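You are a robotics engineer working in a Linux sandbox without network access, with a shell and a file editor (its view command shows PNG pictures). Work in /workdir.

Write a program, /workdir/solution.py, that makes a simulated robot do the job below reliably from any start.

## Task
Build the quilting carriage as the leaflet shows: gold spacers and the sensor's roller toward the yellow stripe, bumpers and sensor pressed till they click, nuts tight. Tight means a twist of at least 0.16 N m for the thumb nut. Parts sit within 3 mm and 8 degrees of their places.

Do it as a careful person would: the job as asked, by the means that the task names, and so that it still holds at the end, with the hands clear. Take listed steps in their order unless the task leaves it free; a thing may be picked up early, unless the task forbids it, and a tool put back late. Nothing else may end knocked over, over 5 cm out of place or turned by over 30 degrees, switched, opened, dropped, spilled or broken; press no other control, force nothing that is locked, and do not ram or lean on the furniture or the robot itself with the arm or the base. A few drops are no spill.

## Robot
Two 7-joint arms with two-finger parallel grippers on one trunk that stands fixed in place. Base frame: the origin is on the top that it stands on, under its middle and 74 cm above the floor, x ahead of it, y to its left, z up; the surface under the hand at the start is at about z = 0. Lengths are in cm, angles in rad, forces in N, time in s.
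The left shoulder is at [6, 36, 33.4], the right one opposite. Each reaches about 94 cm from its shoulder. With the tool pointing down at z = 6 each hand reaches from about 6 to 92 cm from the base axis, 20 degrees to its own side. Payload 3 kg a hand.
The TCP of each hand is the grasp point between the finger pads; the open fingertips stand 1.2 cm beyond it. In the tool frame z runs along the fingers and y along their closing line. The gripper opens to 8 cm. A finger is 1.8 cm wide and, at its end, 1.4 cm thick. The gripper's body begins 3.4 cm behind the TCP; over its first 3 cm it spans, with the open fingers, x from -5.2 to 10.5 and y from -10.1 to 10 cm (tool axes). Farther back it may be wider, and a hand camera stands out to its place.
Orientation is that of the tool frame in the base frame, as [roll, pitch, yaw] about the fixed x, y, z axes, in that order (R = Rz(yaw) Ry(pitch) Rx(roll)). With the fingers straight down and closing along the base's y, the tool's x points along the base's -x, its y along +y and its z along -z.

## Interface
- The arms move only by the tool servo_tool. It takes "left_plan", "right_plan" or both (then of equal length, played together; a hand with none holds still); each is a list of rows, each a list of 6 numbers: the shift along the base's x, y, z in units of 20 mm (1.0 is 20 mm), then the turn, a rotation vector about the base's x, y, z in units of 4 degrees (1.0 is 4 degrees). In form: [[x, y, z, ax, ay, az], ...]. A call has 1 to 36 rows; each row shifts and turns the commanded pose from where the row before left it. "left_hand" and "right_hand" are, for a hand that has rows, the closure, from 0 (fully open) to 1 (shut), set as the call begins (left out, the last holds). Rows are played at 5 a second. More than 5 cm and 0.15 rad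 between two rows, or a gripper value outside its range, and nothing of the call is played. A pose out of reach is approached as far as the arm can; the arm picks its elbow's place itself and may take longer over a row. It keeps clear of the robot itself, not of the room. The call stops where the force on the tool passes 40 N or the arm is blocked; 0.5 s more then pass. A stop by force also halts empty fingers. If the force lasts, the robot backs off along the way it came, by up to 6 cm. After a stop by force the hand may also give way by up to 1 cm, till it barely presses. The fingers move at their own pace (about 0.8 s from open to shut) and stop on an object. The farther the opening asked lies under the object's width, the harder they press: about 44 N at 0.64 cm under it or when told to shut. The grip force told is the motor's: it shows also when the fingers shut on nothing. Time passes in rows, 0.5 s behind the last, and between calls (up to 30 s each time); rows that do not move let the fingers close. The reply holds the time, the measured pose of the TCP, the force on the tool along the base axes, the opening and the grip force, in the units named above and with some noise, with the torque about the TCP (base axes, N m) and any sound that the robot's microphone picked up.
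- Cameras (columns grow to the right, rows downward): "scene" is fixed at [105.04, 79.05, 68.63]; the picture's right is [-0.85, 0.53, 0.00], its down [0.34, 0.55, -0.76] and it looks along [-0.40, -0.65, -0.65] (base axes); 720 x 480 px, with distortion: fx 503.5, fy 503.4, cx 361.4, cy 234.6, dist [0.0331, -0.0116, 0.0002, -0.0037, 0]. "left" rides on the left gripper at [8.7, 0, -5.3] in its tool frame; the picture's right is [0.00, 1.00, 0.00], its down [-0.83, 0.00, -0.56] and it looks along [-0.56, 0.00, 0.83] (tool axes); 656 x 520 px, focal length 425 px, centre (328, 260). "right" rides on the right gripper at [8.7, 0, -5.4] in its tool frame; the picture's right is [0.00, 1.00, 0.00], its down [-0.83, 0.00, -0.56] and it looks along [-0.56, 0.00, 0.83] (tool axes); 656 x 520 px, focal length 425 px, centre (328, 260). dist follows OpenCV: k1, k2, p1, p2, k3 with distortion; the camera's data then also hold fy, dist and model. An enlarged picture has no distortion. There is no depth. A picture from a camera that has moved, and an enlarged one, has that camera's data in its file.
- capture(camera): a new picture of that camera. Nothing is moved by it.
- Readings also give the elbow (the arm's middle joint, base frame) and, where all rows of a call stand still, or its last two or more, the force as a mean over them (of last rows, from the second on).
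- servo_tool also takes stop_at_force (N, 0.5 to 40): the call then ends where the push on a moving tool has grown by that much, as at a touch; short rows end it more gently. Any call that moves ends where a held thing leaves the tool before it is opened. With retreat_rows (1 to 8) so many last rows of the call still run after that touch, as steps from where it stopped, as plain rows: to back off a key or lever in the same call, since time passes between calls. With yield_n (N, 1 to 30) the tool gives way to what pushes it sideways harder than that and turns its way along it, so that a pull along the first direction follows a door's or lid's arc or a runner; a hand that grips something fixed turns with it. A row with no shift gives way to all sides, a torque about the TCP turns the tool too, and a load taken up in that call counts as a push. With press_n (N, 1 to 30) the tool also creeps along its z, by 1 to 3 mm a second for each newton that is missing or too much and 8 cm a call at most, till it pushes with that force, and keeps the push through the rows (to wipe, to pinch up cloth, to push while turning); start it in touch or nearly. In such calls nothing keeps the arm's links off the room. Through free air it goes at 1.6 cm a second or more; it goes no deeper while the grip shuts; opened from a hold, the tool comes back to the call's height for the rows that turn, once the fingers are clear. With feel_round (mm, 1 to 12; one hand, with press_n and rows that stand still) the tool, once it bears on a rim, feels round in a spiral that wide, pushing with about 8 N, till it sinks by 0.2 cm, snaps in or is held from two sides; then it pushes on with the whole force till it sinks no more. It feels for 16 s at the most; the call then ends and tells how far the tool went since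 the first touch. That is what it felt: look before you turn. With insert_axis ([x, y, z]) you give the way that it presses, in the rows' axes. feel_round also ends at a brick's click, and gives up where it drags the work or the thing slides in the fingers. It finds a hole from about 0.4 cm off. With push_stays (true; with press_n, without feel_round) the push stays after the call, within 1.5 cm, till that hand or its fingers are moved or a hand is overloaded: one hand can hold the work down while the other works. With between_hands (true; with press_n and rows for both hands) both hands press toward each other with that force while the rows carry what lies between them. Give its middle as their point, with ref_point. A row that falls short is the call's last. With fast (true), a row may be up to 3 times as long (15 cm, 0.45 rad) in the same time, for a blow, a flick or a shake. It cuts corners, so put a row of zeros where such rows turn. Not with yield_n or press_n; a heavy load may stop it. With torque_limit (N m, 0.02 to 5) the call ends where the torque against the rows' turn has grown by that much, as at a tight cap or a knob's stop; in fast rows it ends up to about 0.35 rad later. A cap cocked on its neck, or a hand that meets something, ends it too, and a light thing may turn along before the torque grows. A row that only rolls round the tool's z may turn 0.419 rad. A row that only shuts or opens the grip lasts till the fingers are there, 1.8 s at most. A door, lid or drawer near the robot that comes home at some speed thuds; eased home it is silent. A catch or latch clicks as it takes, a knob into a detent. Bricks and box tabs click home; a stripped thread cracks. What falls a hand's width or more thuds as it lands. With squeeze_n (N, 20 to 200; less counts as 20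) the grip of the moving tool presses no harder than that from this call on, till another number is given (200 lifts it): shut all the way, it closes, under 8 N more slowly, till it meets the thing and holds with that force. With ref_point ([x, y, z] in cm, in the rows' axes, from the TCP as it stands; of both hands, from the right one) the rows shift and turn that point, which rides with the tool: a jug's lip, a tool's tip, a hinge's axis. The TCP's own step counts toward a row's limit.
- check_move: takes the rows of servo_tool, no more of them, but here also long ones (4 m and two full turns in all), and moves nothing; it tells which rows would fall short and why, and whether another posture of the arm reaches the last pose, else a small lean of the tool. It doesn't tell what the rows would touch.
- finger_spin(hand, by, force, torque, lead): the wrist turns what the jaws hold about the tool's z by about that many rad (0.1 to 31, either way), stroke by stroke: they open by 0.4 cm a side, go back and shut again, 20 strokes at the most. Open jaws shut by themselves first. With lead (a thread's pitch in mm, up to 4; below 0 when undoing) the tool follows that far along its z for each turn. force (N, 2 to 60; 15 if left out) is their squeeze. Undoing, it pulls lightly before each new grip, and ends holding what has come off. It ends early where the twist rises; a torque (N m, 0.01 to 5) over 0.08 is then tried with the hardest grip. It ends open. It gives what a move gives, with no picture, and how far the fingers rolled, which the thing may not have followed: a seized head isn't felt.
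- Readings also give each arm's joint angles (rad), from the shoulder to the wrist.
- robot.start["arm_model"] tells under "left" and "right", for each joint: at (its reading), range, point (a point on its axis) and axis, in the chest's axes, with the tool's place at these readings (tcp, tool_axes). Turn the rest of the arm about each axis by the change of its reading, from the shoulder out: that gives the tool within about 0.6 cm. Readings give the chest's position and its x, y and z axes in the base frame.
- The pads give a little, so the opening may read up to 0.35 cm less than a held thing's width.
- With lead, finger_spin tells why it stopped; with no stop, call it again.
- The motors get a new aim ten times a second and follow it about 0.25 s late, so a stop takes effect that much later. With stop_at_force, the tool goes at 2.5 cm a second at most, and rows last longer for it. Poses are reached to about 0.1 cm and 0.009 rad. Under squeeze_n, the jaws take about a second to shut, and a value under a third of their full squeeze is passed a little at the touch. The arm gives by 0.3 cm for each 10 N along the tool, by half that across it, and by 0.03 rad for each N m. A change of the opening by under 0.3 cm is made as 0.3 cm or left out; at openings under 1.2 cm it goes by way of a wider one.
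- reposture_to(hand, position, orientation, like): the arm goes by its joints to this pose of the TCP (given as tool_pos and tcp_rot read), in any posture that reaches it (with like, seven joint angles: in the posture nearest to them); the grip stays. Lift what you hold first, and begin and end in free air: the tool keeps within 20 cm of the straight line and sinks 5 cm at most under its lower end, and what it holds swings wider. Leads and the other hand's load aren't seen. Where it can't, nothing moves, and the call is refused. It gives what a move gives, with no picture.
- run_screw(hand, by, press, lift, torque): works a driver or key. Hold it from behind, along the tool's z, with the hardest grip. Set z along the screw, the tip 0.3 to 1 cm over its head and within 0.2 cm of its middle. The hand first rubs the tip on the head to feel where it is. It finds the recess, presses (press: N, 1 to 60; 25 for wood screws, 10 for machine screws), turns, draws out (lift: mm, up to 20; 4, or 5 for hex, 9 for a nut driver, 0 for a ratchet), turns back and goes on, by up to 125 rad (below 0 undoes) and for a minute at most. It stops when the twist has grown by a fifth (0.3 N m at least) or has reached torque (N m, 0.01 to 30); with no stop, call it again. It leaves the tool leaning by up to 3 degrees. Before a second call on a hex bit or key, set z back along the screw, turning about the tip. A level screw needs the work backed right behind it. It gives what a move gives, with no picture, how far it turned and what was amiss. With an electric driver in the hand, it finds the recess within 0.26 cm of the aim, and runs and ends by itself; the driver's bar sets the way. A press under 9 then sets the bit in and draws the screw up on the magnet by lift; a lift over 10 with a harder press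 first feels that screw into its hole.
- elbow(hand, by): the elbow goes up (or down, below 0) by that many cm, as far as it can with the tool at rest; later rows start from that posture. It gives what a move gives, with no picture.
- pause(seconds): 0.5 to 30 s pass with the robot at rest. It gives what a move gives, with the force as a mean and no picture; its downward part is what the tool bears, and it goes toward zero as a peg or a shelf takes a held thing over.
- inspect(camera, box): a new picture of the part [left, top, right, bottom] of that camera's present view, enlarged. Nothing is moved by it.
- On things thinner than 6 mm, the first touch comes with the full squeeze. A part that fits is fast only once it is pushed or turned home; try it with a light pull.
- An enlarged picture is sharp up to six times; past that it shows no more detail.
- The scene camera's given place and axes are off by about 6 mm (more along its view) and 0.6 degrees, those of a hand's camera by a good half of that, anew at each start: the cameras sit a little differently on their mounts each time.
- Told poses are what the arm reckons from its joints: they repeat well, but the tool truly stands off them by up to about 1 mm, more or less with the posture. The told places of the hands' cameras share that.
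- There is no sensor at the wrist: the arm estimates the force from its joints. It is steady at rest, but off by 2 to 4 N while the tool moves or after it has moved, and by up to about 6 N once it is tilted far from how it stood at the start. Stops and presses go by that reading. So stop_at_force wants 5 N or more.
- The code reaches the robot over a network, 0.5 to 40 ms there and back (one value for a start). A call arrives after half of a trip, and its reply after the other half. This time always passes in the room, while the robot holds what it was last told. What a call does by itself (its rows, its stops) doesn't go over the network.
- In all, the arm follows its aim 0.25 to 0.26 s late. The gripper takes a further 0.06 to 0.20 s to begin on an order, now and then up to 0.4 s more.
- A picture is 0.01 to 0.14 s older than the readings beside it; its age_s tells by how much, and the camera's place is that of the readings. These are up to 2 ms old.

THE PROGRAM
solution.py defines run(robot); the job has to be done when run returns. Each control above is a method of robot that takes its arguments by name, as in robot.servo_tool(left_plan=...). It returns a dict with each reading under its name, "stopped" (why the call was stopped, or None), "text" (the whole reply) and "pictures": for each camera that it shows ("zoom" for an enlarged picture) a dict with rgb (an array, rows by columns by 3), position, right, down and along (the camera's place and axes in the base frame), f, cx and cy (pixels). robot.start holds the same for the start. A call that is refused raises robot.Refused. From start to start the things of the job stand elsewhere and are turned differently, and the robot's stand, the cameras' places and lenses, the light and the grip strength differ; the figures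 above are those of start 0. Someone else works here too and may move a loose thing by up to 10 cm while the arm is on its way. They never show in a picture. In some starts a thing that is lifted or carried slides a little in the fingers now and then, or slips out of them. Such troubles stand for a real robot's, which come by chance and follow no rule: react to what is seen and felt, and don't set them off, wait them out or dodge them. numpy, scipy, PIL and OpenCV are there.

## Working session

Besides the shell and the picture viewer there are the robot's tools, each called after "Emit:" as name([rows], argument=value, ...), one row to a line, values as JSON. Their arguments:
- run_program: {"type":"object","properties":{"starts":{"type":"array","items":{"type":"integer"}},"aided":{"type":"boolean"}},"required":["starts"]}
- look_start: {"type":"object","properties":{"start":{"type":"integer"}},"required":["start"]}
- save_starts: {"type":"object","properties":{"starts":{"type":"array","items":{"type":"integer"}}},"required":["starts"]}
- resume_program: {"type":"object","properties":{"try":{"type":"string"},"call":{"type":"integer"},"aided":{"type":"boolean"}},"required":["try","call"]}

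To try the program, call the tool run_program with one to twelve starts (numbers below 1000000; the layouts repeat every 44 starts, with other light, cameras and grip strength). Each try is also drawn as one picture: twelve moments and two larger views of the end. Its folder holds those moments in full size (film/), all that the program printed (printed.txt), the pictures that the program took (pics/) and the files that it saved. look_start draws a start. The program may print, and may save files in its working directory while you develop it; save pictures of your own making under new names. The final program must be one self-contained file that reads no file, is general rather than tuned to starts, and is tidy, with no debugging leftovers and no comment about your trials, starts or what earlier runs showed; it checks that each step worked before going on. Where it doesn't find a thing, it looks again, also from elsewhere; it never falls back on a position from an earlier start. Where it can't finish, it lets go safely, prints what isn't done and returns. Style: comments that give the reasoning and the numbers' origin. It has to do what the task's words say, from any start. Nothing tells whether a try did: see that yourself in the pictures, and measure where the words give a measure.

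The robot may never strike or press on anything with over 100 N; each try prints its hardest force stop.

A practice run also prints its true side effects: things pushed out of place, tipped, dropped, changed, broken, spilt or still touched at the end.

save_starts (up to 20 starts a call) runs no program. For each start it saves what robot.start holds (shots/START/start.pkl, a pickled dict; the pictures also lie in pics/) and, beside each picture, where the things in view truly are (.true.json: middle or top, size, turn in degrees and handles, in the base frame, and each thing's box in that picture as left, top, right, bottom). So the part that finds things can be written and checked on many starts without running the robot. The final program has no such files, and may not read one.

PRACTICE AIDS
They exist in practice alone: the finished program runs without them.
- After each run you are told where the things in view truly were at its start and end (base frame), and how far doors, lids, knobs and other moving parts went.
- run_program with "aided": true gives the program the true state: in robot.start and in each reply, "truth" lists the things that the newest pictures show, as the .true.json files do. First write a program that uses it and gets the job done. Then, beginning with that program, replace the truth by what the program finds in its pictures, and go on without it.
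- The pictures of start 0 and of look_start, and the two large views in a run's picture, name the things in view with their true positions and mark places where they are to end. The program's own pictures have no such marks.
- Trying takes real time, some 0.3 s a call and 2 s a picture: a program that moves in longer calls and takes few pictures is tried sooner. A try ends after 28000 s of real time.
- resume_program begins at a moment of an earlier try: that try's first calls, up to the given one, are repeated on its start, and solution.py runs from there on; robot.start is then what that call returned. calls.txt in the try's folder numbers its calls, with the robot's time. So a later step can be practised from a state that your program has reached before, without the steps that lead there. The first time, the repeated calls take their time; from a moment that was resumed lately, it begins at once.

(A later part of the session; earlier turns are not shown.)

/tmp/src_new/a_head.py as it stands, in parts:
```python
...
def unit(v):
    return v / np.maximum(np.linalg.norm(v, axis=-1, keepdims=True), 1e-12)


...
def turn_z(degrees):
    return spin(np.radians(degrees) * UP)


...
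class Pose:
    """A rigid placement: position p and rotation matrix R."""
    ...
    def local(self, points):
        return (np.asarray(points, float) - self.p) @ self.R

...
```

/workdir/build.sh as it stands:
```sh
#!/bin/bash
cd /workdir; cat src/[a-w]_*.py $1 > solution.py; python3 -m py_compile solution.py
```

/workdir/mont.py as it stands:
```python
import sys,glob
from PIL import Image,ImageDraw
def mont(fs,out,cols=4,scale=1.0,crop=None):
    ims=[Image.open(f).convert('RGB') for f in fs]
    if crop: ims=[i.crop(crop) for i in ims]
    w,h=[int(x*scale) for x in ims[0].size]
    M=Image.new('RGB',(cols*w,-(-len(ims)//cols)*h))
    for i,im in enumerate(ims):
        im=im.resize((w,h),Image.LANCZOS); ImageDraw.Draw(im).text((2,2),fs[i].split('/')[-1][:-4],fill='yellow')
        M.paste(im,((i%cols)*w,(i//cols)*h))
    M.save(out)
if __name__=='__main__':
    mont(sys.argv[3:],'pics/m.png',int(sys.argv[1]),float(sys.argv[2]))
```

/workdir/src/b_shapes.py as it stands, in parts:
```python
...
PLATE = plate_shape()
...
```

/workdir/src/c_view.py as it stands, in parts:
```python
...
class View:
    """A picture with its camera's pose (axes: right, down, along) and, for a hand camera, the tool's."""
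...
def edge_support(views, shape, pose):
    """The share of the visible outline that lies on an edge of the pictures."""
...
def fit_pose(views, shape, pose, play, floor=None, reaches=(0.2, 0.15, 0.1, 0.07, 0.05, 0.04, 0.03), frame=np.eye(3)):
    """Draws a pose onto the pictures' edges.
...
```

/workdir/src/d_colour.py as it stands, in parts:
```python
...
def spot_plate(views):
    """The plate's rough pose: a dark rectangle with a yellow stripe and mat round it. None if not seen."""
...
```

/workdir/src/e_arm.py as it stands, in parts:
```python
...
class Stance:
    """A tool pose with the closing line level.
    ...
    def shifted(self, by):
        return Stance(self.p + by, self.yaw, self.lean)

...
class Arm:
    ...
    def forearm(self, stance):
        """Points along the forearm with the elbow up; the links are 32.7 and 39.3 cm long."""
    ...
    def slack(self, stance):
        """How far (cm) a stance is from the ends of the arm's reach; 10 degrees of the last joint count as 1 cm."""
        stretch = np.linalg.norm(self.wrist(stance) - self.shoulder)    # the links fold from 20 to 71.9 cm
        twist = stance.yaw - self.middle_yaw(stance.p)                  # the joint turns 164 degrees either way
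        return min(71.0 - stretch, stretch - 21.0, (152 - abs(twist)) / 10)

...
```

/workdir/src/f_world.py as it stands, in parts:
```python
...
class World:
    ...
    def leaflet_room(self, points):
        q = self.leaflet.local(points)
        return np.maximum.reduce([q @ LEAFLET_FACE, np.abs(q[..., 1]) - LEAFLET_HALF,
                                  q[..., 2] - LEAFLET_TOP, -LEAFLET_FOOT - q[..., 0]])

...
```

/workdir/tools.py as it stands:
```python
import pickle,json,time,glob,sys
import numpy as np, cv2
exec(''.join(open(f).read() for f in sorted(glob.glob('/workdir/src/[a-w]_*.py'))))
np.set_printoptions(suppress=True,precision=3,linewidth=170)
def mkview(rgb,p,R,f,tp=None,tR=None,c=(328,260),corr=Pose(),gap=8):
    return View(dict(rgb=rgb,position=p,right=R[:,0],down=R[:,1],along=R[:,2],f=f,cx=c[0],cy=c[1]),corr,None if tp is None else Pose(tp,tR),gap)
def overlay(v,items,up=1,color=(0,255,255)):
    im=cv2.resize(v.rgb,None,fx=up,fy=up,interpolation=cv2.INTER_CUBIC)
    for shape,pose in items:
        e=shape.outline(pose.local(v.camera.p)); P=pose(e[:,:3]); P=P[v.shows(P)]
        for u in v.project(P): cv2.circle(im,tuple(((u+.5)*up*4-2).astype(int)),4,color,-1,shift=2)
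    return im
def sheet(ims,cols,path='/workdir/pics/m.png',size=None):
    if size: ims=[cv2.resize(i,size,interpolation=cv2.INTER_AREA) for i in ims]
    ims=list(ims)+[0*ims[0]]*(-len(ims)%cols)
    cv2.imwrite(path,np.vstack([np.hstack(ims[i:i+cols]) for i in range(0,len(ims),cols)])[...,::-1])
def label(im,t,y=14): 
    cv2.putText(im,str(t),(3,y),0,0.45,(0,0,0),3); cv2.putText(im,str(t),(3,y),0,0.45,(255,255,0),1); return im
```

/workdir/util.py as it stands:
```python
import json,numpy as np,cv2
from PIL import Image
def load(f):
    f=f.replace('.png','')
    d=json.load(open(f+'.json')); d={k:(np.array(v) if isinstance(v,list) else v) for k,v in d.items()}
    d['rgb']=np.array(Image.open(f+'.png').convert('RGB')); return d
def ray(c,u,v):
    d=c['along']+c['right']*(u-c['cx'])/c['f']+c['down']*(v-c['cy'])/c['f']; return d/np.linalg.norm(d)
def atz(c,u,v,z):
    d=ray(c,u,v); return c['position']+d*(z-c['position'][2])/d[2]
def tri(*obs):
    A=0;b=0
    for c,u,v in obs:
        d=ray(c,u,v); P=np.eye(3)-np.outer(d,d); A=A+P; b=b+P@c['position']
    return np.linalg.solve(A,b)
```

View /workdir/start0/pics/000_scene.png

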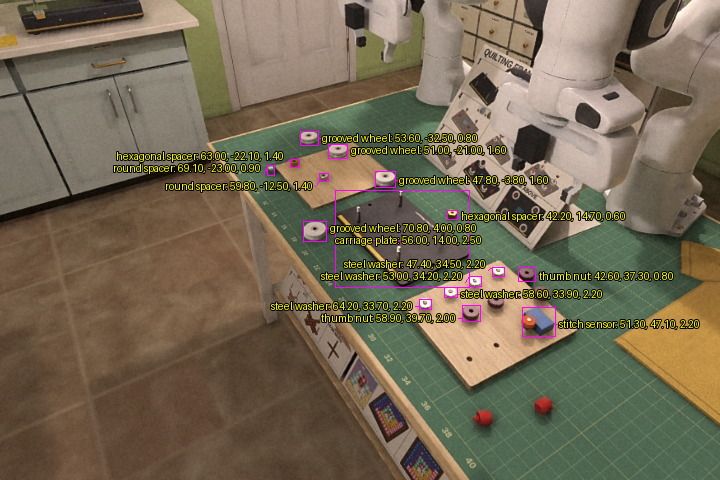

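```bash
cd /workdir && grep -n "" runs/015_start25/log.txt | sed -n '/plan left \[58.32 -9.72/,/===== bumper at (0, -11.6) on the plate 204/p' | cut -c1-220; grep -n "" runs/015_start25/log.txt | sed -n '/===== bumper at (0, 11.6) on the plate 284/,/===== bumper at (0, 11.6) on the plate 335/p' | cut -c1-220 | head -30; grep "^(\[" runs/015_start25/log.txt
```

```text
116:plan left [58.32 -9.72  2.47] -61 15.0 3.2 0.21 (array([ 61.04, -12.1 ,   2.52]), -90, 15.0, 90, None)
117:   l 14  [58.33 -9.76  7.53] miss [ 0.01 -0.04  0.06] gap 3.09 F [ 0. -0. -0.]  
118:look bumper 1.28 [ 58.69 -10.33   1.8 ] 90 1
119:    [v011]
120:   l 4  [58.46 -9.75  5.07] miss [0.09 0.01 0.  ] gap 3.09 F [ 1. -0. -0.]  
121:   l 2  [58.32 -9.75  4.4 ] miss [-0.05  0.01  0.03] gap 3.09 F [0. 1. 1.]  
122:   l 6 {'stop_at_force': 6.0} [ 57.69 -10.22   4.42] miss [-0.68 -0.46  1.95] gap 3.09 F [ 2. -0. -1.] stopped in row 6 (left hand): the arm was blocked (upper arm on something o 
123:TROUBLE the fingers met something on the way down to a bumper
124:   l 1  [ 57.69 -10.23   4.42] miss [ 0.   -0.01  0.  ] gap 4.1 F [ 2. -0. -1.]  
125:   l 6  [ 57.67 -10.27   9.02] miss [-0.02 -0.05  0.02] gap 4.1 F [1. 0. 0.]  
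126:===== bumper at (0, -11.6) on the plate 194.0 303
127:   l 3  [ 59.75 -11.93  13.37] miss [ 0.08  0.1  -0.01] gap 4.1 F [ 0.  0. -1.]  
128:look bumper 1.27 [ 58.69 -10.29   1.8 ] 90 1
129:    [v012]
130:plan left [58.37 -9.73  2.47] -60 15.0 3.2 0.21 (array([ 61.04, -12.1 ,   2.52]), -90, 15.0, 90, None)
131:   l 5  [58.26 -9.75  7.48] miss [-0.11 -0.02  0.01] gap 3.2 F [ 2. -1.  1.]  
132:look bumper 1.3 [ 58.7  -10.31   1.8 ] 90 1
133:    [v013]
134:   l 3  [58.44 -9.77  5.13] miss [ 0.06 -0.03  0.06] gap 3.2 F [1. 1. 0.]  
135:   l 2  [58.4  -9.75  4.27] miss [ 0.02 -0.01 -0.1 ] gap 3.2 F [ 1. -0.  0.]  
136:   l 6 {'stop_at_force': 6.0} [ 57.67 -10.14   4.3 ] miss [-0.71 -0.4   1.83] gap 3.2 F [ 1. -0. -0.] stopped in row 6 (left hand): the arm was blocked (upper arm on something o 
137:TROUBLE the fingers met something on the way down to a bumper
138:   l 1  [ 57.66 -10.15   4.3 ] miss [-0.01 -0.01  0.  ] gap 4.2 F [ 1. -0. -0.]  
139:   l 6  [ 57.65 -10.15   9.04] miss [-0.02 -0.01  0.04] gap 4.2 F [ 0.  1. -0.]  
140:===== bumper at (0, -11.6) on the plate 204.6 320
221:===== bumper at (0, 11.6) on the plate 284.3 462
222:   l 3  [ 59.68 -11.98  13.37] miss [ 0.    0.03 -0.01] gap 4.25 F [ 1. -0. -0.]  
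223:look bumper 1.29 [ 58.68 -10.3    1.8 ] 90 1
224:    [v025]
225:plan left [58.36 -9.73  2.47] -60 15.0 3.2 0.21 (array([ 61.04, -12.1 ,   2.52]), -90, 15.0, 90, None)
226:   l 5  [58.37 -9.76  7.43] miss [ 0.01 -0.03 -0.04] gap 3.25 F [ 1. -0. -0.]  
227:look bumper 1.21 [ 58.67 -10.32   1.8 ] 90 1
228:    [v026]
229:   l 4  [58.27 -9.71  5.14] miss [-0.08  0.05  0.07] gap 3.25 F [1. 1. 0.]  
230:   l 2  [58.37 -9.73  4.3 ] miss [ 0.02  0.03 -0.07] gap 3.25 F [ 1. -1.  0.]  
231:   l 6 {'stop_at_force': 6.0} [58.43 -9.97  2.94] miss [ 0.08 -0.21  0.47] gap 3.25 F [1. 2. 0.]  
232:   l 1  [ 57.68 -10.39   4.27] miss [-0.67 -0.63  1.8 ] gap 1.73 F [ 2.  1. -1.] stopped in row 1 (left hand): the arm was blocked (upper arm on something o 
233:   l 4  [ 57.72 -10.37   5.5 ] miss [-0.63 -0.61  1.83] gap 1.73 F [ 1.  0. -1.]  
234:   l 6  [58.25 -9.71  3.6 ] miss [-0.1   0.05 -0.07] gap 1.73 F [ 2.  0. -0.]  
235:   l 4  [58.39 -9.88  6.15] miss [ 0.04 -0.12 -0.02] gap 1.73 F [ 0.  0. -1.]  
236:   l 10  [ 60.37 -12.43   8.15] miss [-0.67 -0.33  2.63] gap 1.73 F [ 2. -0. -0.] stopped in row 10 (left hand): the arm was blocked (upper arm on something  
237:TROUBLE the left arm fell short: stopped in row 10 (left hand): the arm was blocked (upper arm on something outside); the commanded pose is now the measured one
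238:   l 2  [ 60.37 -12.44   8.99] miss [ 0.   -0.01 -0.01] gap 1.73 F [ 2. -0. -0.]  
239:   l 9  [ 60.71 -12.13   6.05] miss [0.02 0.01 0.06] gap 1.73 F [0. 2. 1.]  
240:   l 3  [ 60.66 -12.07   3.96] miss [-0.03  0.07 -0.03] gap 1.73 F [-0.  0. -0.]  
241:   l 6 {'stop_at_force': 6.0} [ 60.7  -12.19   3.02] miss [ 0.01 -0.05  0.03] gap 1.73 F [2. 2. 0.]  
242:   l 1  [ 60.69 -12.2    3.02] miss [ 0.   -0.06  0.03] gap 2.92 F [2. 2. 0.]  
243:   l 4  [ 60.64 -12.22   4.47] miss [-0.05 -0.08 -0.02] gap 2.92 F [ 0.  1. -1.]  
244:   l 3  [ 60.73 -12.15   8.01] miss [ 0.04 -0.01  0.02] gap 2.92 F [ 1.  1. -0.]  
245:   l 14  [55.4  15.61 22.22] miss [-0.06  0.06 -0.03] gap 2.92 F [ 0.  0. -1.]  
246:plate 0.75 [55.82 14.97  0.02] 0.16
247:   l 13  [63.23 47.36 24.96] miss [-0.    0.   -0.02] gap 2.92 F [ 1. -0.  0.]  
248:   l 9  [42.25 47.29 25.  ] miss [ 0.02 -0.01  0.02] gap 2.92 F [ 0.  0. -2.]  
249:   l 11  [42.37 20.3  24.97] miss [ 0.06  0.   -0.01] gap 2.92 F [1. 1. 0.]  
250:   l 9  [63.31 20.4  24.94] miss [-0.    0.04 -0.04] gap 2.92 F [ 1.  0. -1.]  
(['the left tool went since the first touch: [0.32, 0.04, -0.57]', 'stopped in row 3 (left hand): it sank and bears again, or is held from two sides; the commanded pose is now the measured one'], ['stopped', 'the left tool went since the first touch', 'stopped in row 3 (left hand)'])
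(['the left tool went since the first touch: [-0.22, -0.05, -0.32]', 'hardest press of base, trunk or arm so far: 45 N', 'stops so far: 7', 'stopped in row 3 (left hand): it sank and bears again, or is held from two sides; the commanded pose is now the measured one'], ['stopped', 'the left tool went since the first touch', 'hardest press of base, trunk or arm so far', 'stops so far', 'stopped in row 3 (left hand)'])
```

View /workdir/runs/015_start25/film.png

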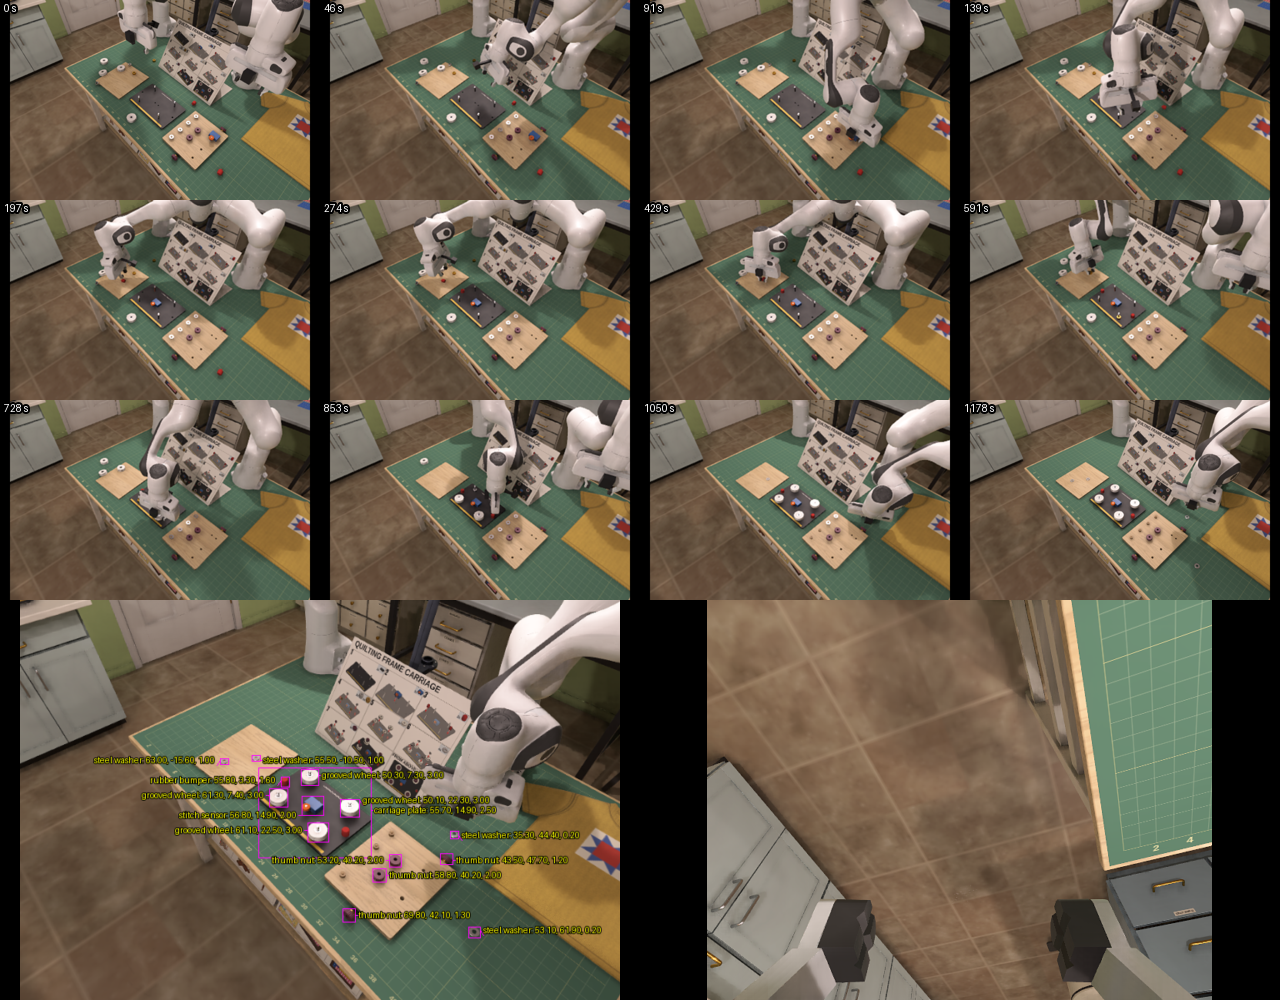

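```bash
cd /workdir && ls runs/015_start25/film; python3 - <<'E'
import pickle,numpy as np
np.set_printoptions(suppress=True,precision=2,linewidth=170)
s=pickle.load(open('shots/25/start.pkl','rb'))
for k,v in s['arm_model']['left'].items(): print(k,np.array(v))
print(s['left_joint angles'],s['left_elbow'],s['chest position'])
E
grep "^leaflet" runs/015_start25/log.txt | head -3; cat runs/015_start25/printed.txt | head
```

```text
00_0s.png
01_46s.png
02_91s.png
03_139s.png
04_197s.png
05_274s.png
06_429s.png
07_591s.png
08_728s.png
09_853s.png
10_1050s.png
11_1178s.png
at [-0.36 -0.42  0.    2.5  -0.    1.06 -0.35]
range [[-2.86  2.86]
 [-1.73  1.73]
 [-2.86  2.86]
 [ 0.1   3.04]
 [-2.86  2.86]
 [-0.58  3.12]
 [-3.65  2.08]]
point [[ 6.   36.    0.  ]
 [ 6.   36.    0.  ]
 [-5.97 31.55 28.91]
 [ 1.1  34.18 32.24]
 [36.3  47.22 20.68]
 [36.3  47.22 20.68]
 [44.54 50.29  9.98]]
axis [[ 0.    0.   -1.  ]
 [-0.35  0.94  0.  ]
 [ 0.38  0.14 -0.91]
 [-0.35  0.94  0.  ]
 [-0.82 -0.3   0.49]
 [-0.35  0.94  0.  ]
 [ 0.   -0.    1.  ]]
slides [False False False False False False False]
tcp [44.54 50.29 -0.02]
tool_axes [[-1. -0.  0.]
 [-0.  1.  0.]
 [-0.  0. -1.]]
[-0.356, -0.415, 0.0, 2.498, 0.0, 1.061, -0.354] [1.1, 34.19, 65.59] [-0.0, 0.01, 33.4]
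leaflet 1.98 [35.16 12.82  0.  ] -2.8
leaflet 1.95 [35.04 12.76  0.  ] -2.7
leaflet 1.76 [36.15 13.38  0.  ] -1.8
```

View /workdir/runs/015_start25/film/04_197s.png

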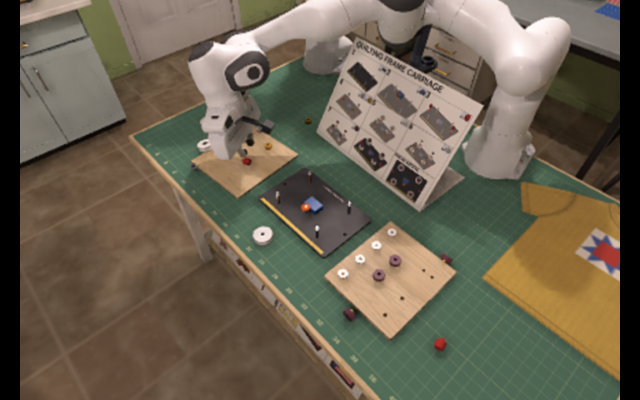

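```bash
cd /workdir && grep "^leaflet" runs/015_start25/log.txt;  grep "^leaflet" runs/015_start44/log.txt; grep -c . runs/015_start25/log.txt; grep "blocked" runs/*/log.txt runs/*/printed.txt | cut -c1-200 | head -20; grep -v "^   [lr] \|^    \[v\|^plate\|^leaflet\|^survey" runs/015_start25/log.txt | cut -c1-200 | sed -n '121,175p'
```

```text
leaflet 1.98 [35.16 12.82  0.  ] -2.8
leaflet 1.95 [35.04 12.76  0.  ] -2.7
leaflet 1.76 [36.15 13.38  0.  ] -1.8
leaflet 1.85 [35.55 12.48  0.  ] -3.3
leaflet 1.94 [35.66 12.53  0.  ] -3.5
leaflet 1.7 [35.55 11.98  0.  ] -3.4
leaflet 1.95 [33.98 11.45  0.  ] -5.0
leaflet 1.96 [33.88 10.99  0.  ] -6.0
leaflet 1.78 [33.87 11.    0.  ] -6.1
leaflet 1.88 [33.87 11.5   0.  ] -6.1
846
runs/015_start25/log.txt:   l 6 {'stop_at_force': 6.0} [ 57.69 -10.22   4.42] miss [-0.68 -0.46  1.95] gap 3.09 F [ 2. -0. -1.] stopped in row 6 (left hand): the arm was blocked (upper arm on somethin
runs/015_start25/log.txt:   l 6 {'stop_at_force': 6.0} [ 57.67 -10.14   4.3 ] miss [-0.71 -0.4   1.83] gap 3.2 F [ 1. -0. -0.] stopped in row 6 (left hand): the arm was blocked (upper arm on something
runs/015_start25/log.txt:   l 6 {'stop_at_force': 6.0} [ 57.75 -10.1    4.43] miss [-0.62 -0.35  1.96] gap 3.25 F [ 1.  0. -1.] stopped in row 6 (left hand): the arm was blocked (upper arm on somethin
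runs/015_start25/log.txt:   l 6 {'stop_at_force': 6.0} [ 57.66 -10.22   4.26] miss [-0.72 -0.47  1.79] gap 3.25 F [1. 2. 0.] stopped in row 6 (left hand): the arm was blocked (upper arm on something o
runs/015_start25/log.txt:   l 1  [ 57.68 -10.39   4.27] miss [-0.67 -0.63  1.8 ] gap 1.73 F [ 2.  1. -1.] stopped in row 1 (left hand): the arm was blocked (upper arm on something o 
runs/015_start25/log.txt:   l 10  [ 60.37 -12.43   8.15] miss [-0.67 -0.33  2.63] gap 1.73 F [ 2. -0. -0.] stopped in row 10 (left hand): the arm was blocked (upper arm on something  
runs/015_start25/log.txt:TROUBLE the left arm fell short: stopped in row 10 (left hand): the arm was blocked (upper arm on something outside); the commanded pose is now the measured one
runs/015_start25/log.txt:   l 6 {'stop_at_force': 6.0} [ 61.84 -12.79   3.82] miss [ 0.11 -0.45  1.35] gap 3.23 F [ 1. -1.  0.] stopped in row 6 (left hand): the arm was blocked (forearm on something 
grip 0.96 [-0.09 -0.02 -0.03] 0.9 alt 0.97 [-0.07 -0.02 -0.04] 1.0
sight 0.8 [-0.02 -0.01  0.  ]
VERIFY round spacer at (-5.5, -7.5) on the plate 0.85 [0.05 0.02 0.02] 0.8
===== wheel at (5.5, 7.5) on the plate 574.8 1113
look wheel 1.42 [70.84 13.11  0.8 ] 0 1
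plan left [70.84 13.11  1.46] 15 0.0 6.0 1.11 None
look wheel 1.42 [70.87 13.09  0.8 ] 0 1
grip 0.87 [-0.01 -0.11 -0.03] 0.2 alt 0.87 [-0.02 -0.11 -0.03] 0.2
sight 0.86 [-0.   -0.04  0.  ]
VERIFY wheel at (5.5, 7.5) on the plate 0.88 [0.03 0.02 0.01] 0.2
===== wheel at (5.5, -7.5) on the plate 731.4 1153
look wheel 1.39 [ 53.3  -20.38   1.59] 0 1
plan left [ 53.3  -20.38   2.25] 15 0.0 6.0 0.18 None
look wheel 1.3 [ 53.33 -20.34   1.6 ] 0 1
grip 0.89 [ 0.03 -0.08 -0.04] 0.3 alt 0.89 [ 0.04 -0.08 -0.05] 0.2
sight 0.84 [ 0.   -0.03  0.  ]
VERIFY wheel at (5.5, -7.5) on the plate 0.89 [ 0.02 -0.   -0.01] 0.3
===== wheel at (-5.5, 7.5) on the plate 758.9 1193
look wheel 1.28 [ 63.41 -24.64   1.27] 12 1
plan right [ 63.41 -24.64   1.93] 96 0.0 6.000000000000001 0.63 (array([ 58.05, -10.39,   2.41]), 90, 11.0, 1, None)
look wheel 1.28 [ 63.34 -24.57   1.27] 12 1
TROUBLE the right arm fell short: stopped in row 4 (right hand): the held thing left the tool; the commanded pose is now the measured one
===== wheel at (-5.5, 7.5) on the plate 815.8 1263
look wheel 1.3 [ 63.63 -26.28   0.8 ] 0 1
plan right [ 63.63 -26.28   1.46] -60 0.0 6.0 0.52 None
look wheel 1.28 [ 63.63 -26.3    0.79] 0 1
grip 0.87 [-0.03  0.01 -0.01] 0.7 alt 0.87 [-0.03  0.01 -0.01] 0.7
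sight 0.86 [ 0.01 -0.01  0.  ]
VERIFY wheel at (-5.5, 7.5) on the plate 0.88 [ 0.02  0.01 -0.01] 0.2
===== wheel at (-5.5, -7.5) on the plate 825.9 1321
look wheel 1.3 [ 56.74 -33.96   0.8 ] 0 1
plan right [ 56.74 -33.96   1.46] -45 0.0 6.0 3.91 None
look wheel 1.3 [ 56.74 -33.98   0.79] 0 1
TROUBLE the right arm fell short: stopped in row 6 (right hand): the held thing left the tool; the commanded pose is now the measured one
===== wheel at (-5.5, -7.5) on the plate 903.5 1387
look wheel 1.31 [ 55.35 -29.32   0.8 ] 0 1
plan right [ 55.35 -29.32   1.46] -15 0.0 6.0 1.09 None
look wheel 1.37 [ 55.35 -29.33   0.79] 0 1
grip 0.88 [-0.04 -0.05 -0.01] 0.2 alt 0.88 [-0.03 -0.05 -0.02] 0.3
sight 0.86 [ 0.02 -0.01 -0.  ]
VERIFY wheel at (-5.5, -7.5) on the plate 0.87 [0.06 0.   0.  ] 0.3
===== washer at (5.5, 7.5) on the plate 903.5 1432
look washer 1.39 [58.81 34.39  2.15] 0 1
plan left [58.81 34.39  3.05] 45 0.0 3.4000000000000004 0.58 (array([ 55.83, -10.36,   2.5 ]), 30, 21.0, 21, None)
look washer 1.4 [58.8  34.42  2.15] 0 1
look washer 1.36 [ 55.51 -10.55   0.95] 0 1
TROUBLE the fingers cannot get at a washer
===== washer at (5.5, 7.5) on the plate 998.8 1705
look washer 1.4 [64.39 34.42  2.15] 0 1
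plan left [64.39 34.42  3.05] 15 0.0 3.4000000000000004 0.58 (array([35.83, 44.64,  1.7 ]), 30, 21.0, 21, None)
look washer 1.39 [64.39 34.39  2.15] 0 1
look washer 1.36 [35.31 44.39  0.15] 0 1
TROUBLE the fingers cannot get at a washer
===== washer at (5.5, 7.5) on the plate 1053.8 1892
look washer 1.39 [53.18 34.39  2.15] 0 1
```

```bash
cd /workdir && grep -B14 -A1 "^VERIFY sensor\|^VERIFY bumper at (0, 11.6)" runs/015_start25/log.txt | cut -c1-190; grep -A1 "^VERIFY gold spacer at (5.5, -7.5)" runs/015_start25/log.txt; cat runs/015_start7/log.txt | cut -c1-150; ls runs/015_start7/pics | head -30
```

```text
   l 16  [55.87 14.92  5.61] miss [-0.02 -0.02 -0.04] gap 4.32 F [-0.  2.  0.]  
grip 0.8 [-0.01 -0.07 -0.01] 1.1 alt 0.9 [-0.17 -0.02  0.13] 2.8
sight 0.97 [ 0.04 -0.01  0.  ]
    [v004]
   l 3  [55.71 14.97  4.27] miss [ 0.03  0.04 -0.  ] gap 4.32 F [-0.  1. -0.]  
   l 2  [55.72 14.98  3.9 ] miss [0.04 0.05 0.08] gap 4.32 F [1. 1. 0.]  
   l 2  [55.63 14.91  3.52] miss [-0.05 -0.02 -0.  ] gap 4.32 F [0. 0. 0.]  
   l 6 {'stop_at_force': 6.0} [55.66 14.93  3.21] miss [-0.02 -0.    0.39] gap 4.32 F [-1.  1.  1.] stopped in row 5 (left hand): the force on the tool changed by as much as w 
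   l 3 {'press_n': 8, 'feel_round': 4} [56.   14.95  2.61] miss [ 0.34  0.02 -0.6 ] gap 4.32 F [0. 2. 2.] stopped in row 3 (left hand): it sank and bears again, or is held from two  
(['the left tool went since the first touch: [0.32, 0.04, -0.57]', 'stopped in row 3 (left hand): it sank and bears again, or is held from two sides; the commanded pose is now the measured o
   l 14 {'stop_at_force': 30} [55.96 14.98  2.48] miss [-0.04  0.03  1.81] gap 4.32 F [-1.  2.  2.] stopped in row 7 (left hand): the force on the tool changed by as much as w snap
   l 1  [55.96 14.98  2.47] miss [ 0.    0.   -0.01] gap 5.32 F [1. 1. 1.]  
   l 4  [56.   14.96  4.03] miss [ 0.04 -0.02  0.05] gap 5.32 F [ 0.  1. -0.]  
   l 3  [55.98 14.97  7.5 ] miss [ 0.02 -0.01  0.02] gap 5.32 F [ 0.  2. -1.]  
VERIFY sensor at (0, 0) on the plate 0.89 [ 0.01 -0.01  0.14] 0.2
    [v005]
--
   l 12  [55.88 26.48  5.06] miss [ 0.07 -0.07 -0.08] gap 1.82 F [ 1.  1. -1.]  
grip 0.77 [ 0.07 -0.04  0.04] 1.2 alt 0.81 [-0.03 -0.04  0.12] 1.8
sight 1.0 [ 0.07 -0.12 -0.  ]
    [v040]
   l 2  [55.84 26.38  4.2 ] miss [-0.11  0.03  0.03] gap 1.84 F [2. 1. 0.]  
   l 2  [56.06 26.33  3.75] miss [ 0.11 -0.02  0.03] gap 1.84 F [ 1.  1. -1.]  
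   l 2  [55.9  26.34  3.44] miss [-0.05 -0.01  0.02] gap 1.84 F [1. 2. 0.]  
   l 6 {'stop_at_force': 6.0} [55.95 26.36  3.14] miss [-0.    0.01  0.42] gap 1.84 F [-0.  2.  1.] stopped in row 5 (left hand): the force on the tool changed by as much as w 
   l 3 {'press_n': 8, 'feel_round': 4} [55.7  26.31  2.76] miss [-0.25 -0.05 -0.38] gap 1.84 F [1. 2. 1.] stopped in row 3 (left hand): it sank and bears again, or is held from two  
(['the left tool went since the first touch: [-0.22, -0.05, -0.32]', 'hardest press of base, trunk or arm so far: 45 N', 'stops so far: 7', 'stopped in row 3 (left hand): it sank and bears a
   l 16 {'stop_at_force': 30} [55.65 26.34  2.58] miss [-0.05  0.03  2.01] gap 1.85 F [-1.  0.  2.] stopped in row 9 (left hand): the force on the tool changed by as much as w snap
   l 1  [55.8  26.37  2.58] miss [0.15 0.03 0.  ] gap 2.96 F [2. 1. 0.]  
   l 4  [55.74 26.34  4.09] miss [0.09 0.   0.01] gap 2.96 F [ 1.  1. -1.]  
   l 3  [55.7  26.37  7.54] miss [ 0.05  0.03 -0.04] gap 2.96 F [ 1.  2. -0.]  
VERIFY bumper at (0, 11.6) on the plate 0.22 [-0.05 -0.01  0.26] 0.8
    [v041]
VERIFY gold spacer at (5.5, -7.5) on the plate 0.77 [-0.02  0.01  0.15] 0.6
    [v053]
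   l 7  [38.98 57.94 33.98] miss [-0.03 -0.06 -0.02] gap 8.01 F [ 0. -0. -1.]  
   r 7  [56.43 14.52 17.01] miss [-0.07  0.02  0.01] gap 8.01 F [ 2.  0. -1.]  
plate 0.83 [56.41 13.87  0.35] -0.07
   r 15  [56.6  14.47 16.98] miss [ 0.1  -0.03 -0.02] gap 8.01 F [ 1. -2. -1.]  
plate 0.6 [56.28 14.7   0.02] -0.46
   r 15  [56.46 14.54 16.97] miss [-0.04  0.04 -0.03] gap 8.01 F [ 1. -1. -0.]  
plate 0.92 [55.69 14.13  0.29] -0.13
   r 15  [56.54 14.46 17.02] miss [ 0.04 -0.04  0.02] gap 8.01 F [ 0. -3.  0.]  
plate 0.49 [55.84 13.89 -0.09] -0.01
   r 5  [51.43 10.29 16.99] miss [-0.01  0.03 -0.01] gap 8.01 F [ 2. -2. -2.]  
plate 0.86 [55.78 13.61  0.18] -0.01
000_left.json
000_left.png
000_right.json
000_right.png
000_scene.json
000_scene.png
005_right.json
005_right.png
009_right.json
009_right.png
012_right.json
012_right.png
016_right.json
016_right.png
019_right.json
019_right.png
```

```bash
cd /workdir && python3 mont.py 3 0.66 runs/015_start25/v004_sight.jpg runs/015_start25/v005_verify.jpg runs/015_start25/v040_sight.jpg runs/015_start25/v041_verify.jpg runs/015_start25/v053_verify.jpg runs/015_start7/pics/009_right.png runs/015_start7/pics/016_right.png runs/015_start7/pics/012_right.png runs/015_start7/pics/019_right.png
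```

```text
(no output)
```

View /workdir/pics/m.png

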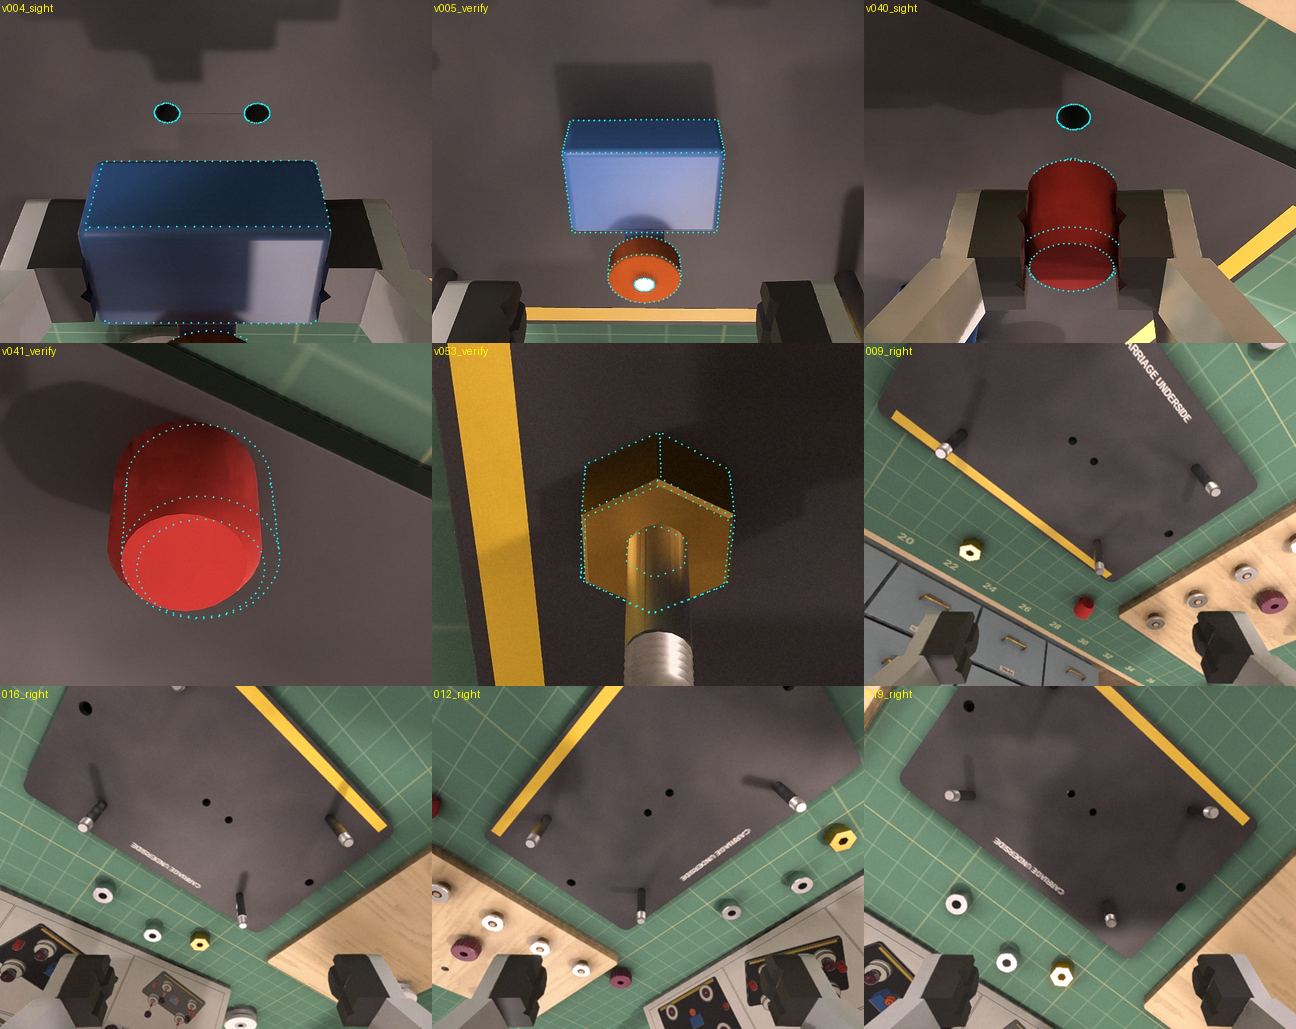

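```bash
cd /workdir && grep -h -B4 "^   [lr].*left the tool" runs/01[345]*/log.txt | cut -c1-150; cat > t9.py <<'E'
from tools import *
import tools
from util import load
tools.log=print
guess=Pose([56.41,13.87,0.35],turn_z(-0.07))
ims=[]
for n,g in ((9,Pose([56.41,13.87,0.35],turn_z(-0.07))),(16,Pose([55.69,14.13,0.29],turn_z(-0.13)))):
    v=View(load(f'runs/015_start7/pics/{n:03d}_right.png'))
    print(spot_plate([v]) and spot_plate([v]).p)
    res=[]
    for dx in np.arange(-1.5,1.6,.5):
        for dy in np.arange(-1.5,1.6,.5):
            f=fit_pose([v],PLATE,g.shifted([dx,dy,0]),(1,1,.6,1,1,2),reaches=(0.7, 0.6, 0.5, 0.4, 0.3, 0.2, 0.15, 0.1, 0.08))
            res.append((round(edge_support([v],PLATE,f),2),dx,dy,f.p,f.yaw,f.tilt,f))
    res.sort(key=lambda r:-r[0])
    for r in res[:6]: print(r[:-1])
    ims.append(overlay(v,[(PLATE,res[0][-1])]))
sheet(ims,2)
E
python3 t9.py
```

```text
left joints allow a turn about the tool's z of: [4.189, -3.142]
chest position: [0.01, -0.0, 33.4]
chest axes: [[1.0, 0.0, 0.0], [0.0, 1.0, 0.0], [0.0, 0.0, 1.0]]
   l 5 {} pos [50.39 47.26  6.71] miss [-0.   -0.05  0.02] gap 4.32 F [-1.  1. -2.]  
   l 16 {} pos [55.49 17.    9.5 ] miss [-0.49  3.05  3.77] gap 0.0 F [ 1.  0. -1.] stopped in row 12 (left hand): the held thing left the tool; the c
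--
   l 1 {} pos [42.15 14.7   2.95] miss [ 0.05  0.04 -0.07] gap 3.24 F [ 1. -1. -0.]  
   l 5 {'stop_at_force': 6.0} pos [42.09 14.61  1.44] miss [-0.02 -0.01 -0.02] gap 3.24 F [ 1. -2. -1.]  
held [ 0.044 -0.053  0.844]
   l 1 {} pos [42.09 14.61  1.44] miss [-0.01 -0.01 -0.01] gap 1.91 F [ 1. -2. -1.]  
   l 5 {} pos [42.11 14.65  5.47] miss [0.   0.03 0.01] gap 0.0 F [ 1. -0. -1.] stopped in row 5 (left hand): the held thing left the tool; the comman
--
   l 6 {'stop_at_force': 6.0} [ 50.2  -11.69   2.22] miss [ 0.03  0.04 -0.04] gap 3.25 F [1. 2. 0.]  
   l 1  [ 50.2  -11.69   2.21] miss [ 0.03  0.04 -0.05] gap 1.92 F [1. 2. 0.]  
   l 4  [ 50.23 -11.72   3.47] miss [0.06 0.01 0.01] gap 1.92 F [ 1.  1. -1.]  
   l 4  [ 50.18 -11.72   5.93] miss [ 0.01  0.01 -0.03] gap 1.92 F [ 0.  1. -1.]  
   l 16  [ 50.5  -10.54   8.91] miss [-10.79 -33.03   0.39] gap 0.0 F [ 0.  1. -2.] stopped in row 3 (left hand): the held thing left the tool; the co
--
   r 6 {'stop_at_force': 6.0} [ 63.31 -24.53   1.89] miss [-0.03  0.04 -0.04] gap 5.98 F [-1.  0.  1.]  
   r 1  [ 63.32 -24.54   1.89] miss [-0.02  0.03 -0.04] gap 4.64 F [-1. -0.  1.]  
   r 4  [ 63.3  -24.6    3.09] miss [-0.04 -0.03 -0.04] gap 4.64 F [-1.  0. -0.]  
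   r 4  [ 63.33 -24.53   5.59] miss [-0.01  0.04 -0.04] gap 4.64 F [-1. -1. -1.]  
   r 11  [ 61.94 -20.68   9.08] miss [  3.89 -10.29   3.67] gap 0.51 F [0. 0. 0.] stopped in row 4 (right hand): the held thing left the tool; the com
--
   r 6 {'stop_at_force': 6.0} [ 56.74 -33.97   1.49] miss [-0.    0.01  0.04] gap 5.98 F [-3. -1.  1.]  
   r 1  [ 56.74 -33.97   1.49] miss [-0.    0.01  0.04] gap 4.69 F [-2. -1.  1.]  
   r 4  [ 56.76 -33.95   2.67] miss [0.02 0.03 0.02] gap 4.69 F [-0.  0. -1.]  
   r 4  [ 56.73 -33.99   5.18] miss [-0.01 -0.01  0.03] gap 4.69 F [ 0.  0. -0.]  
   r 17  [ 55.29 -24.79   9.19] miss [  5.02 -32.07  -0.61] gap 0.0 F [-1. -2. -1.] stopped in row 6 (right hand): the held thing left the tool; the c
[56.5 15.   0. ]
(np.float64(0.86), np.float64(-0.5), np.float64(0.5), array([56.173, 14.343,  0.344]), np.float64(-0.19919375272883885), np.float64(0.6195620690684788))
(np.float64(0.86), np.float64(0.0), np.float64(0.5), array([56.173, 14.343,  0.344]), np.float64(-0.1991882906974103), np.float64(0.6199269494915762))
(np.float64(0.53), np.float64(0.0), np.float64(0.0), array([56.297, 13.764,  0.402]), np.float64(1.7564298779103449), np.float64(3.183092380964414))
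(np.float64(0.52), np.float64(-0.5), np.float64(0.0), array([56.155, 13.8  ,  0.339]), np.float64(1.4113895331968802), np.float64(2.6387710252045244))
(np.float64(0.51), np.float64(0.0), np.float64(1.0), array([56.162, 14.936,  0.389]), np.float64(-0.22479984851614468), np.float64(0.44963969079607796))
(np.float64(0.5), np.float64(-0.5), np.float64(-0.5), array([56.018, 13.699,  0.382]), np.float64(-0.7615908113772718), np.float64(2.7864438787080754))
[56. 13.  0.]
(np.float64(0.92), np.float64(0.0), np.float64(-0.5), array([55.844, 13.663,  0.303]), np.float64(-0.09705120247044281), np.float64(0.0585413999971154))
(np.float64(0.92), np.float64(0.5), np.float64(-0.5), array([55.844, 13.663,  0.303]), np.float64(-0.09692836383467412), np.float64(0.05883500029410939))
(np.float64(0.47), np.float64(0.0), np.float64(0.0), array([55.824, 14.125,  0.376]), np.float64(-0.17341450451372242), np.float64(2.2857838984252776))
(np.float64(0.47), np.float64(0.5), np.float64(0.5), array([55.85 , 14.496,  0.367]), np.float64(-0.10435734704192288), np.float64(0.45474562432224386))
(np.float64(0.46), np.float64(0.0), np.float64(-1.0), array([55.852, 13.257,  0.3  ]), np.float64(-0.09528445548416198), np.float64(1.824143506087835))
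(np.float64(0.46), np.float64(0.0), np.float64(0.5), array([55.819, 14.559,  0.629]), np.float64(-0.11907152922407255), np.float64(1.8398604013518969))
```

View /workdir/pics/m.png

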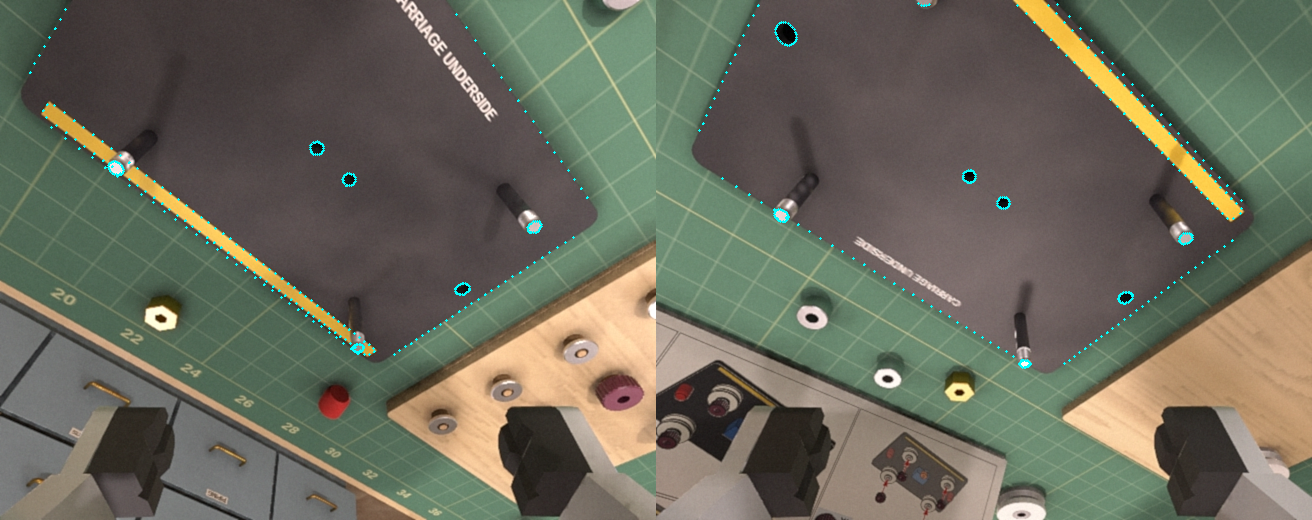

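```bash
cd /workdir && cat > t10.py <<'E'
from tools import *
class FakeRobot:
    class Refused(Exception): pass
    def __init__(s,st): s.start=pickle.load(open(f'shots/{st}/start.pkl','rb'))
a=Arm(FakeRobot(25),'left')
w=World(Pose([55.86,14.95,0]))
for L,st in ((Pose([35.1,12.8,0],turn_z(-2.8)),Stance([58.35,-9.75,3.5],-61,15)),(Pose([35.1,12.8,0],turn_z(-2.8)),Stance([58.35,-9.75,4.4],-61,15)),(Pose([35.5,12.5,0],turn_z(-3.3)),Stance([61.7,-12.4,3.0],29,-15)),(Pose([35.5,12.5,0],turn_z(-3.3)),Stance([61,-12.1,5.5],-90,15)),(Pose([35.1,12.8,0],turn_z(-2.8)),Stance([58.5,-10.67,2.52],-150,-15)),(Pose([35.5,12.5,0],turn_z(-3.3)),Stance([53.3,-20.38,2.25],15,0))):
    w.leaflet=L
    f=a.forearm(st); way=unit(f[1]-f[0]); el=f[0]+39.3*way
    P=np.vstack([np.linspace(f[0],el,17),np.linspace(el,a.shoulder,13)])
    q=L.local(P); d=np.hypot(q[:,0]+15,q[:,2]-26)
    print('slack',round(a.slack(st),2),'elbow',el,'min dist to top edge',d.min().round(2),d.argmin(),w.leaflet_room(P).min().round(2))
E
python3 t10.py; grep -n "on something" -B6 runs/015_start25/log.txt | tail -8 | cut -c1-170
```

```text
slack 4.49 elbow [28.868 14.962 43.565] min dist to top edge 12.77 24 9.09
slack 4.58 elbow [28.731 15.082 44.105] min dist to top edge 13.0 24 9.18
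slack 3.7 elbow [27.928 14.406 44.433] min dist to top edge 13.49 24 9.24
slack 2.66 elbow [28.619 13.935 41.788] min dist to top edge 12.23 23 8.8
slack 6.85 elbow [30.177 17.332 45.057] min dist to top edge 13.15 24 9.11
slack 4.2 elbow [26.032 12.129 43.284] min dist to top edge 13.36 23 9.05
--
301-   r 31  [ 39.11 -57.96  34.1 ] miss [0.11 0.03 0.1 ] gap 2.96 F [-0.  0. -0.]  
302-   l 30  [ 61.74 -12.34   7.54] miss [0.1  0.03 0.08] gap 3.23 F [ 0. -1. -0.]  
303-look bumper 1.35 [ 61.16 -12.66   1.8 ] 90 1
304-    [v032]
305-   l 3  [ 61.67 -12.3    5.02] miss [-0.06  0.04 -0.05] gap 3.23 F [-0.  0.  0.]  
306-   l 2  [ 61.8  -12.44   4.56] miss [ 0.07 -0.1   0.19] gap 3.23 F [ 0. -1.  0.]  
307:   l 6 {'stop_at_force': 6.0} [ 61.84 -12.79   3.82] miss [ 0.11 -0.45  1.35] gap 3.23 F [ 1. -1.  0.] stopped in row 6 (left hand): the arm was blocked (forearm on s
```

```bash
cd /workdir && awk '$2>183 && $2<196' runs/015_start25/calls.txt; cat > src/x_elbow.py <<'E'

def run(robot):
    s = robot.start
    print([k for k in s])
    def p(r): print(r["left_tool_pos"], r["left_elbow"], r["left_joint angles"], r["stopped"])
    p(s)
    r = robot.servo_tool(left_plan=[[0,0,0.5,0,0,0]]*3); p(r)
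    for by in (5, 15, 15):
        r = robot.elbow(hand="left", by=by); p(r); print([l for l in r["text"].split("\n") if not l.startswith(("right", "chest"))])
    r = robot.servo_tool(left_plan=[[0,0,-0.5,0,0,0]]*3); p(r)
    r = robot.servo_tool(left_plan=[[0,0,1,0,0,0]]*5+[[0,1.5,0,0,0,1]]*18); p(r)
    r = robot.servo_tool(left_plan=[[0,-1.5,0,0,0,-1]]*18); p(r)
E
./build.sh src/x_elbow.py
```

```text
149 183.2 s check_move
150 186.5 s servo_tool
151 186.5 s check_move
152 186.6 s inspect
153 188.0 s servo_tool
154 188.9 s servo_tool
155 191.4 s servo_tool
156 192.3 s servo_tool
157 194.0 s servo_tool
158 194.0 s check_move
159 195.1 s servo_tool
160 195.2 s inspect
161 195.7 s check_move
```

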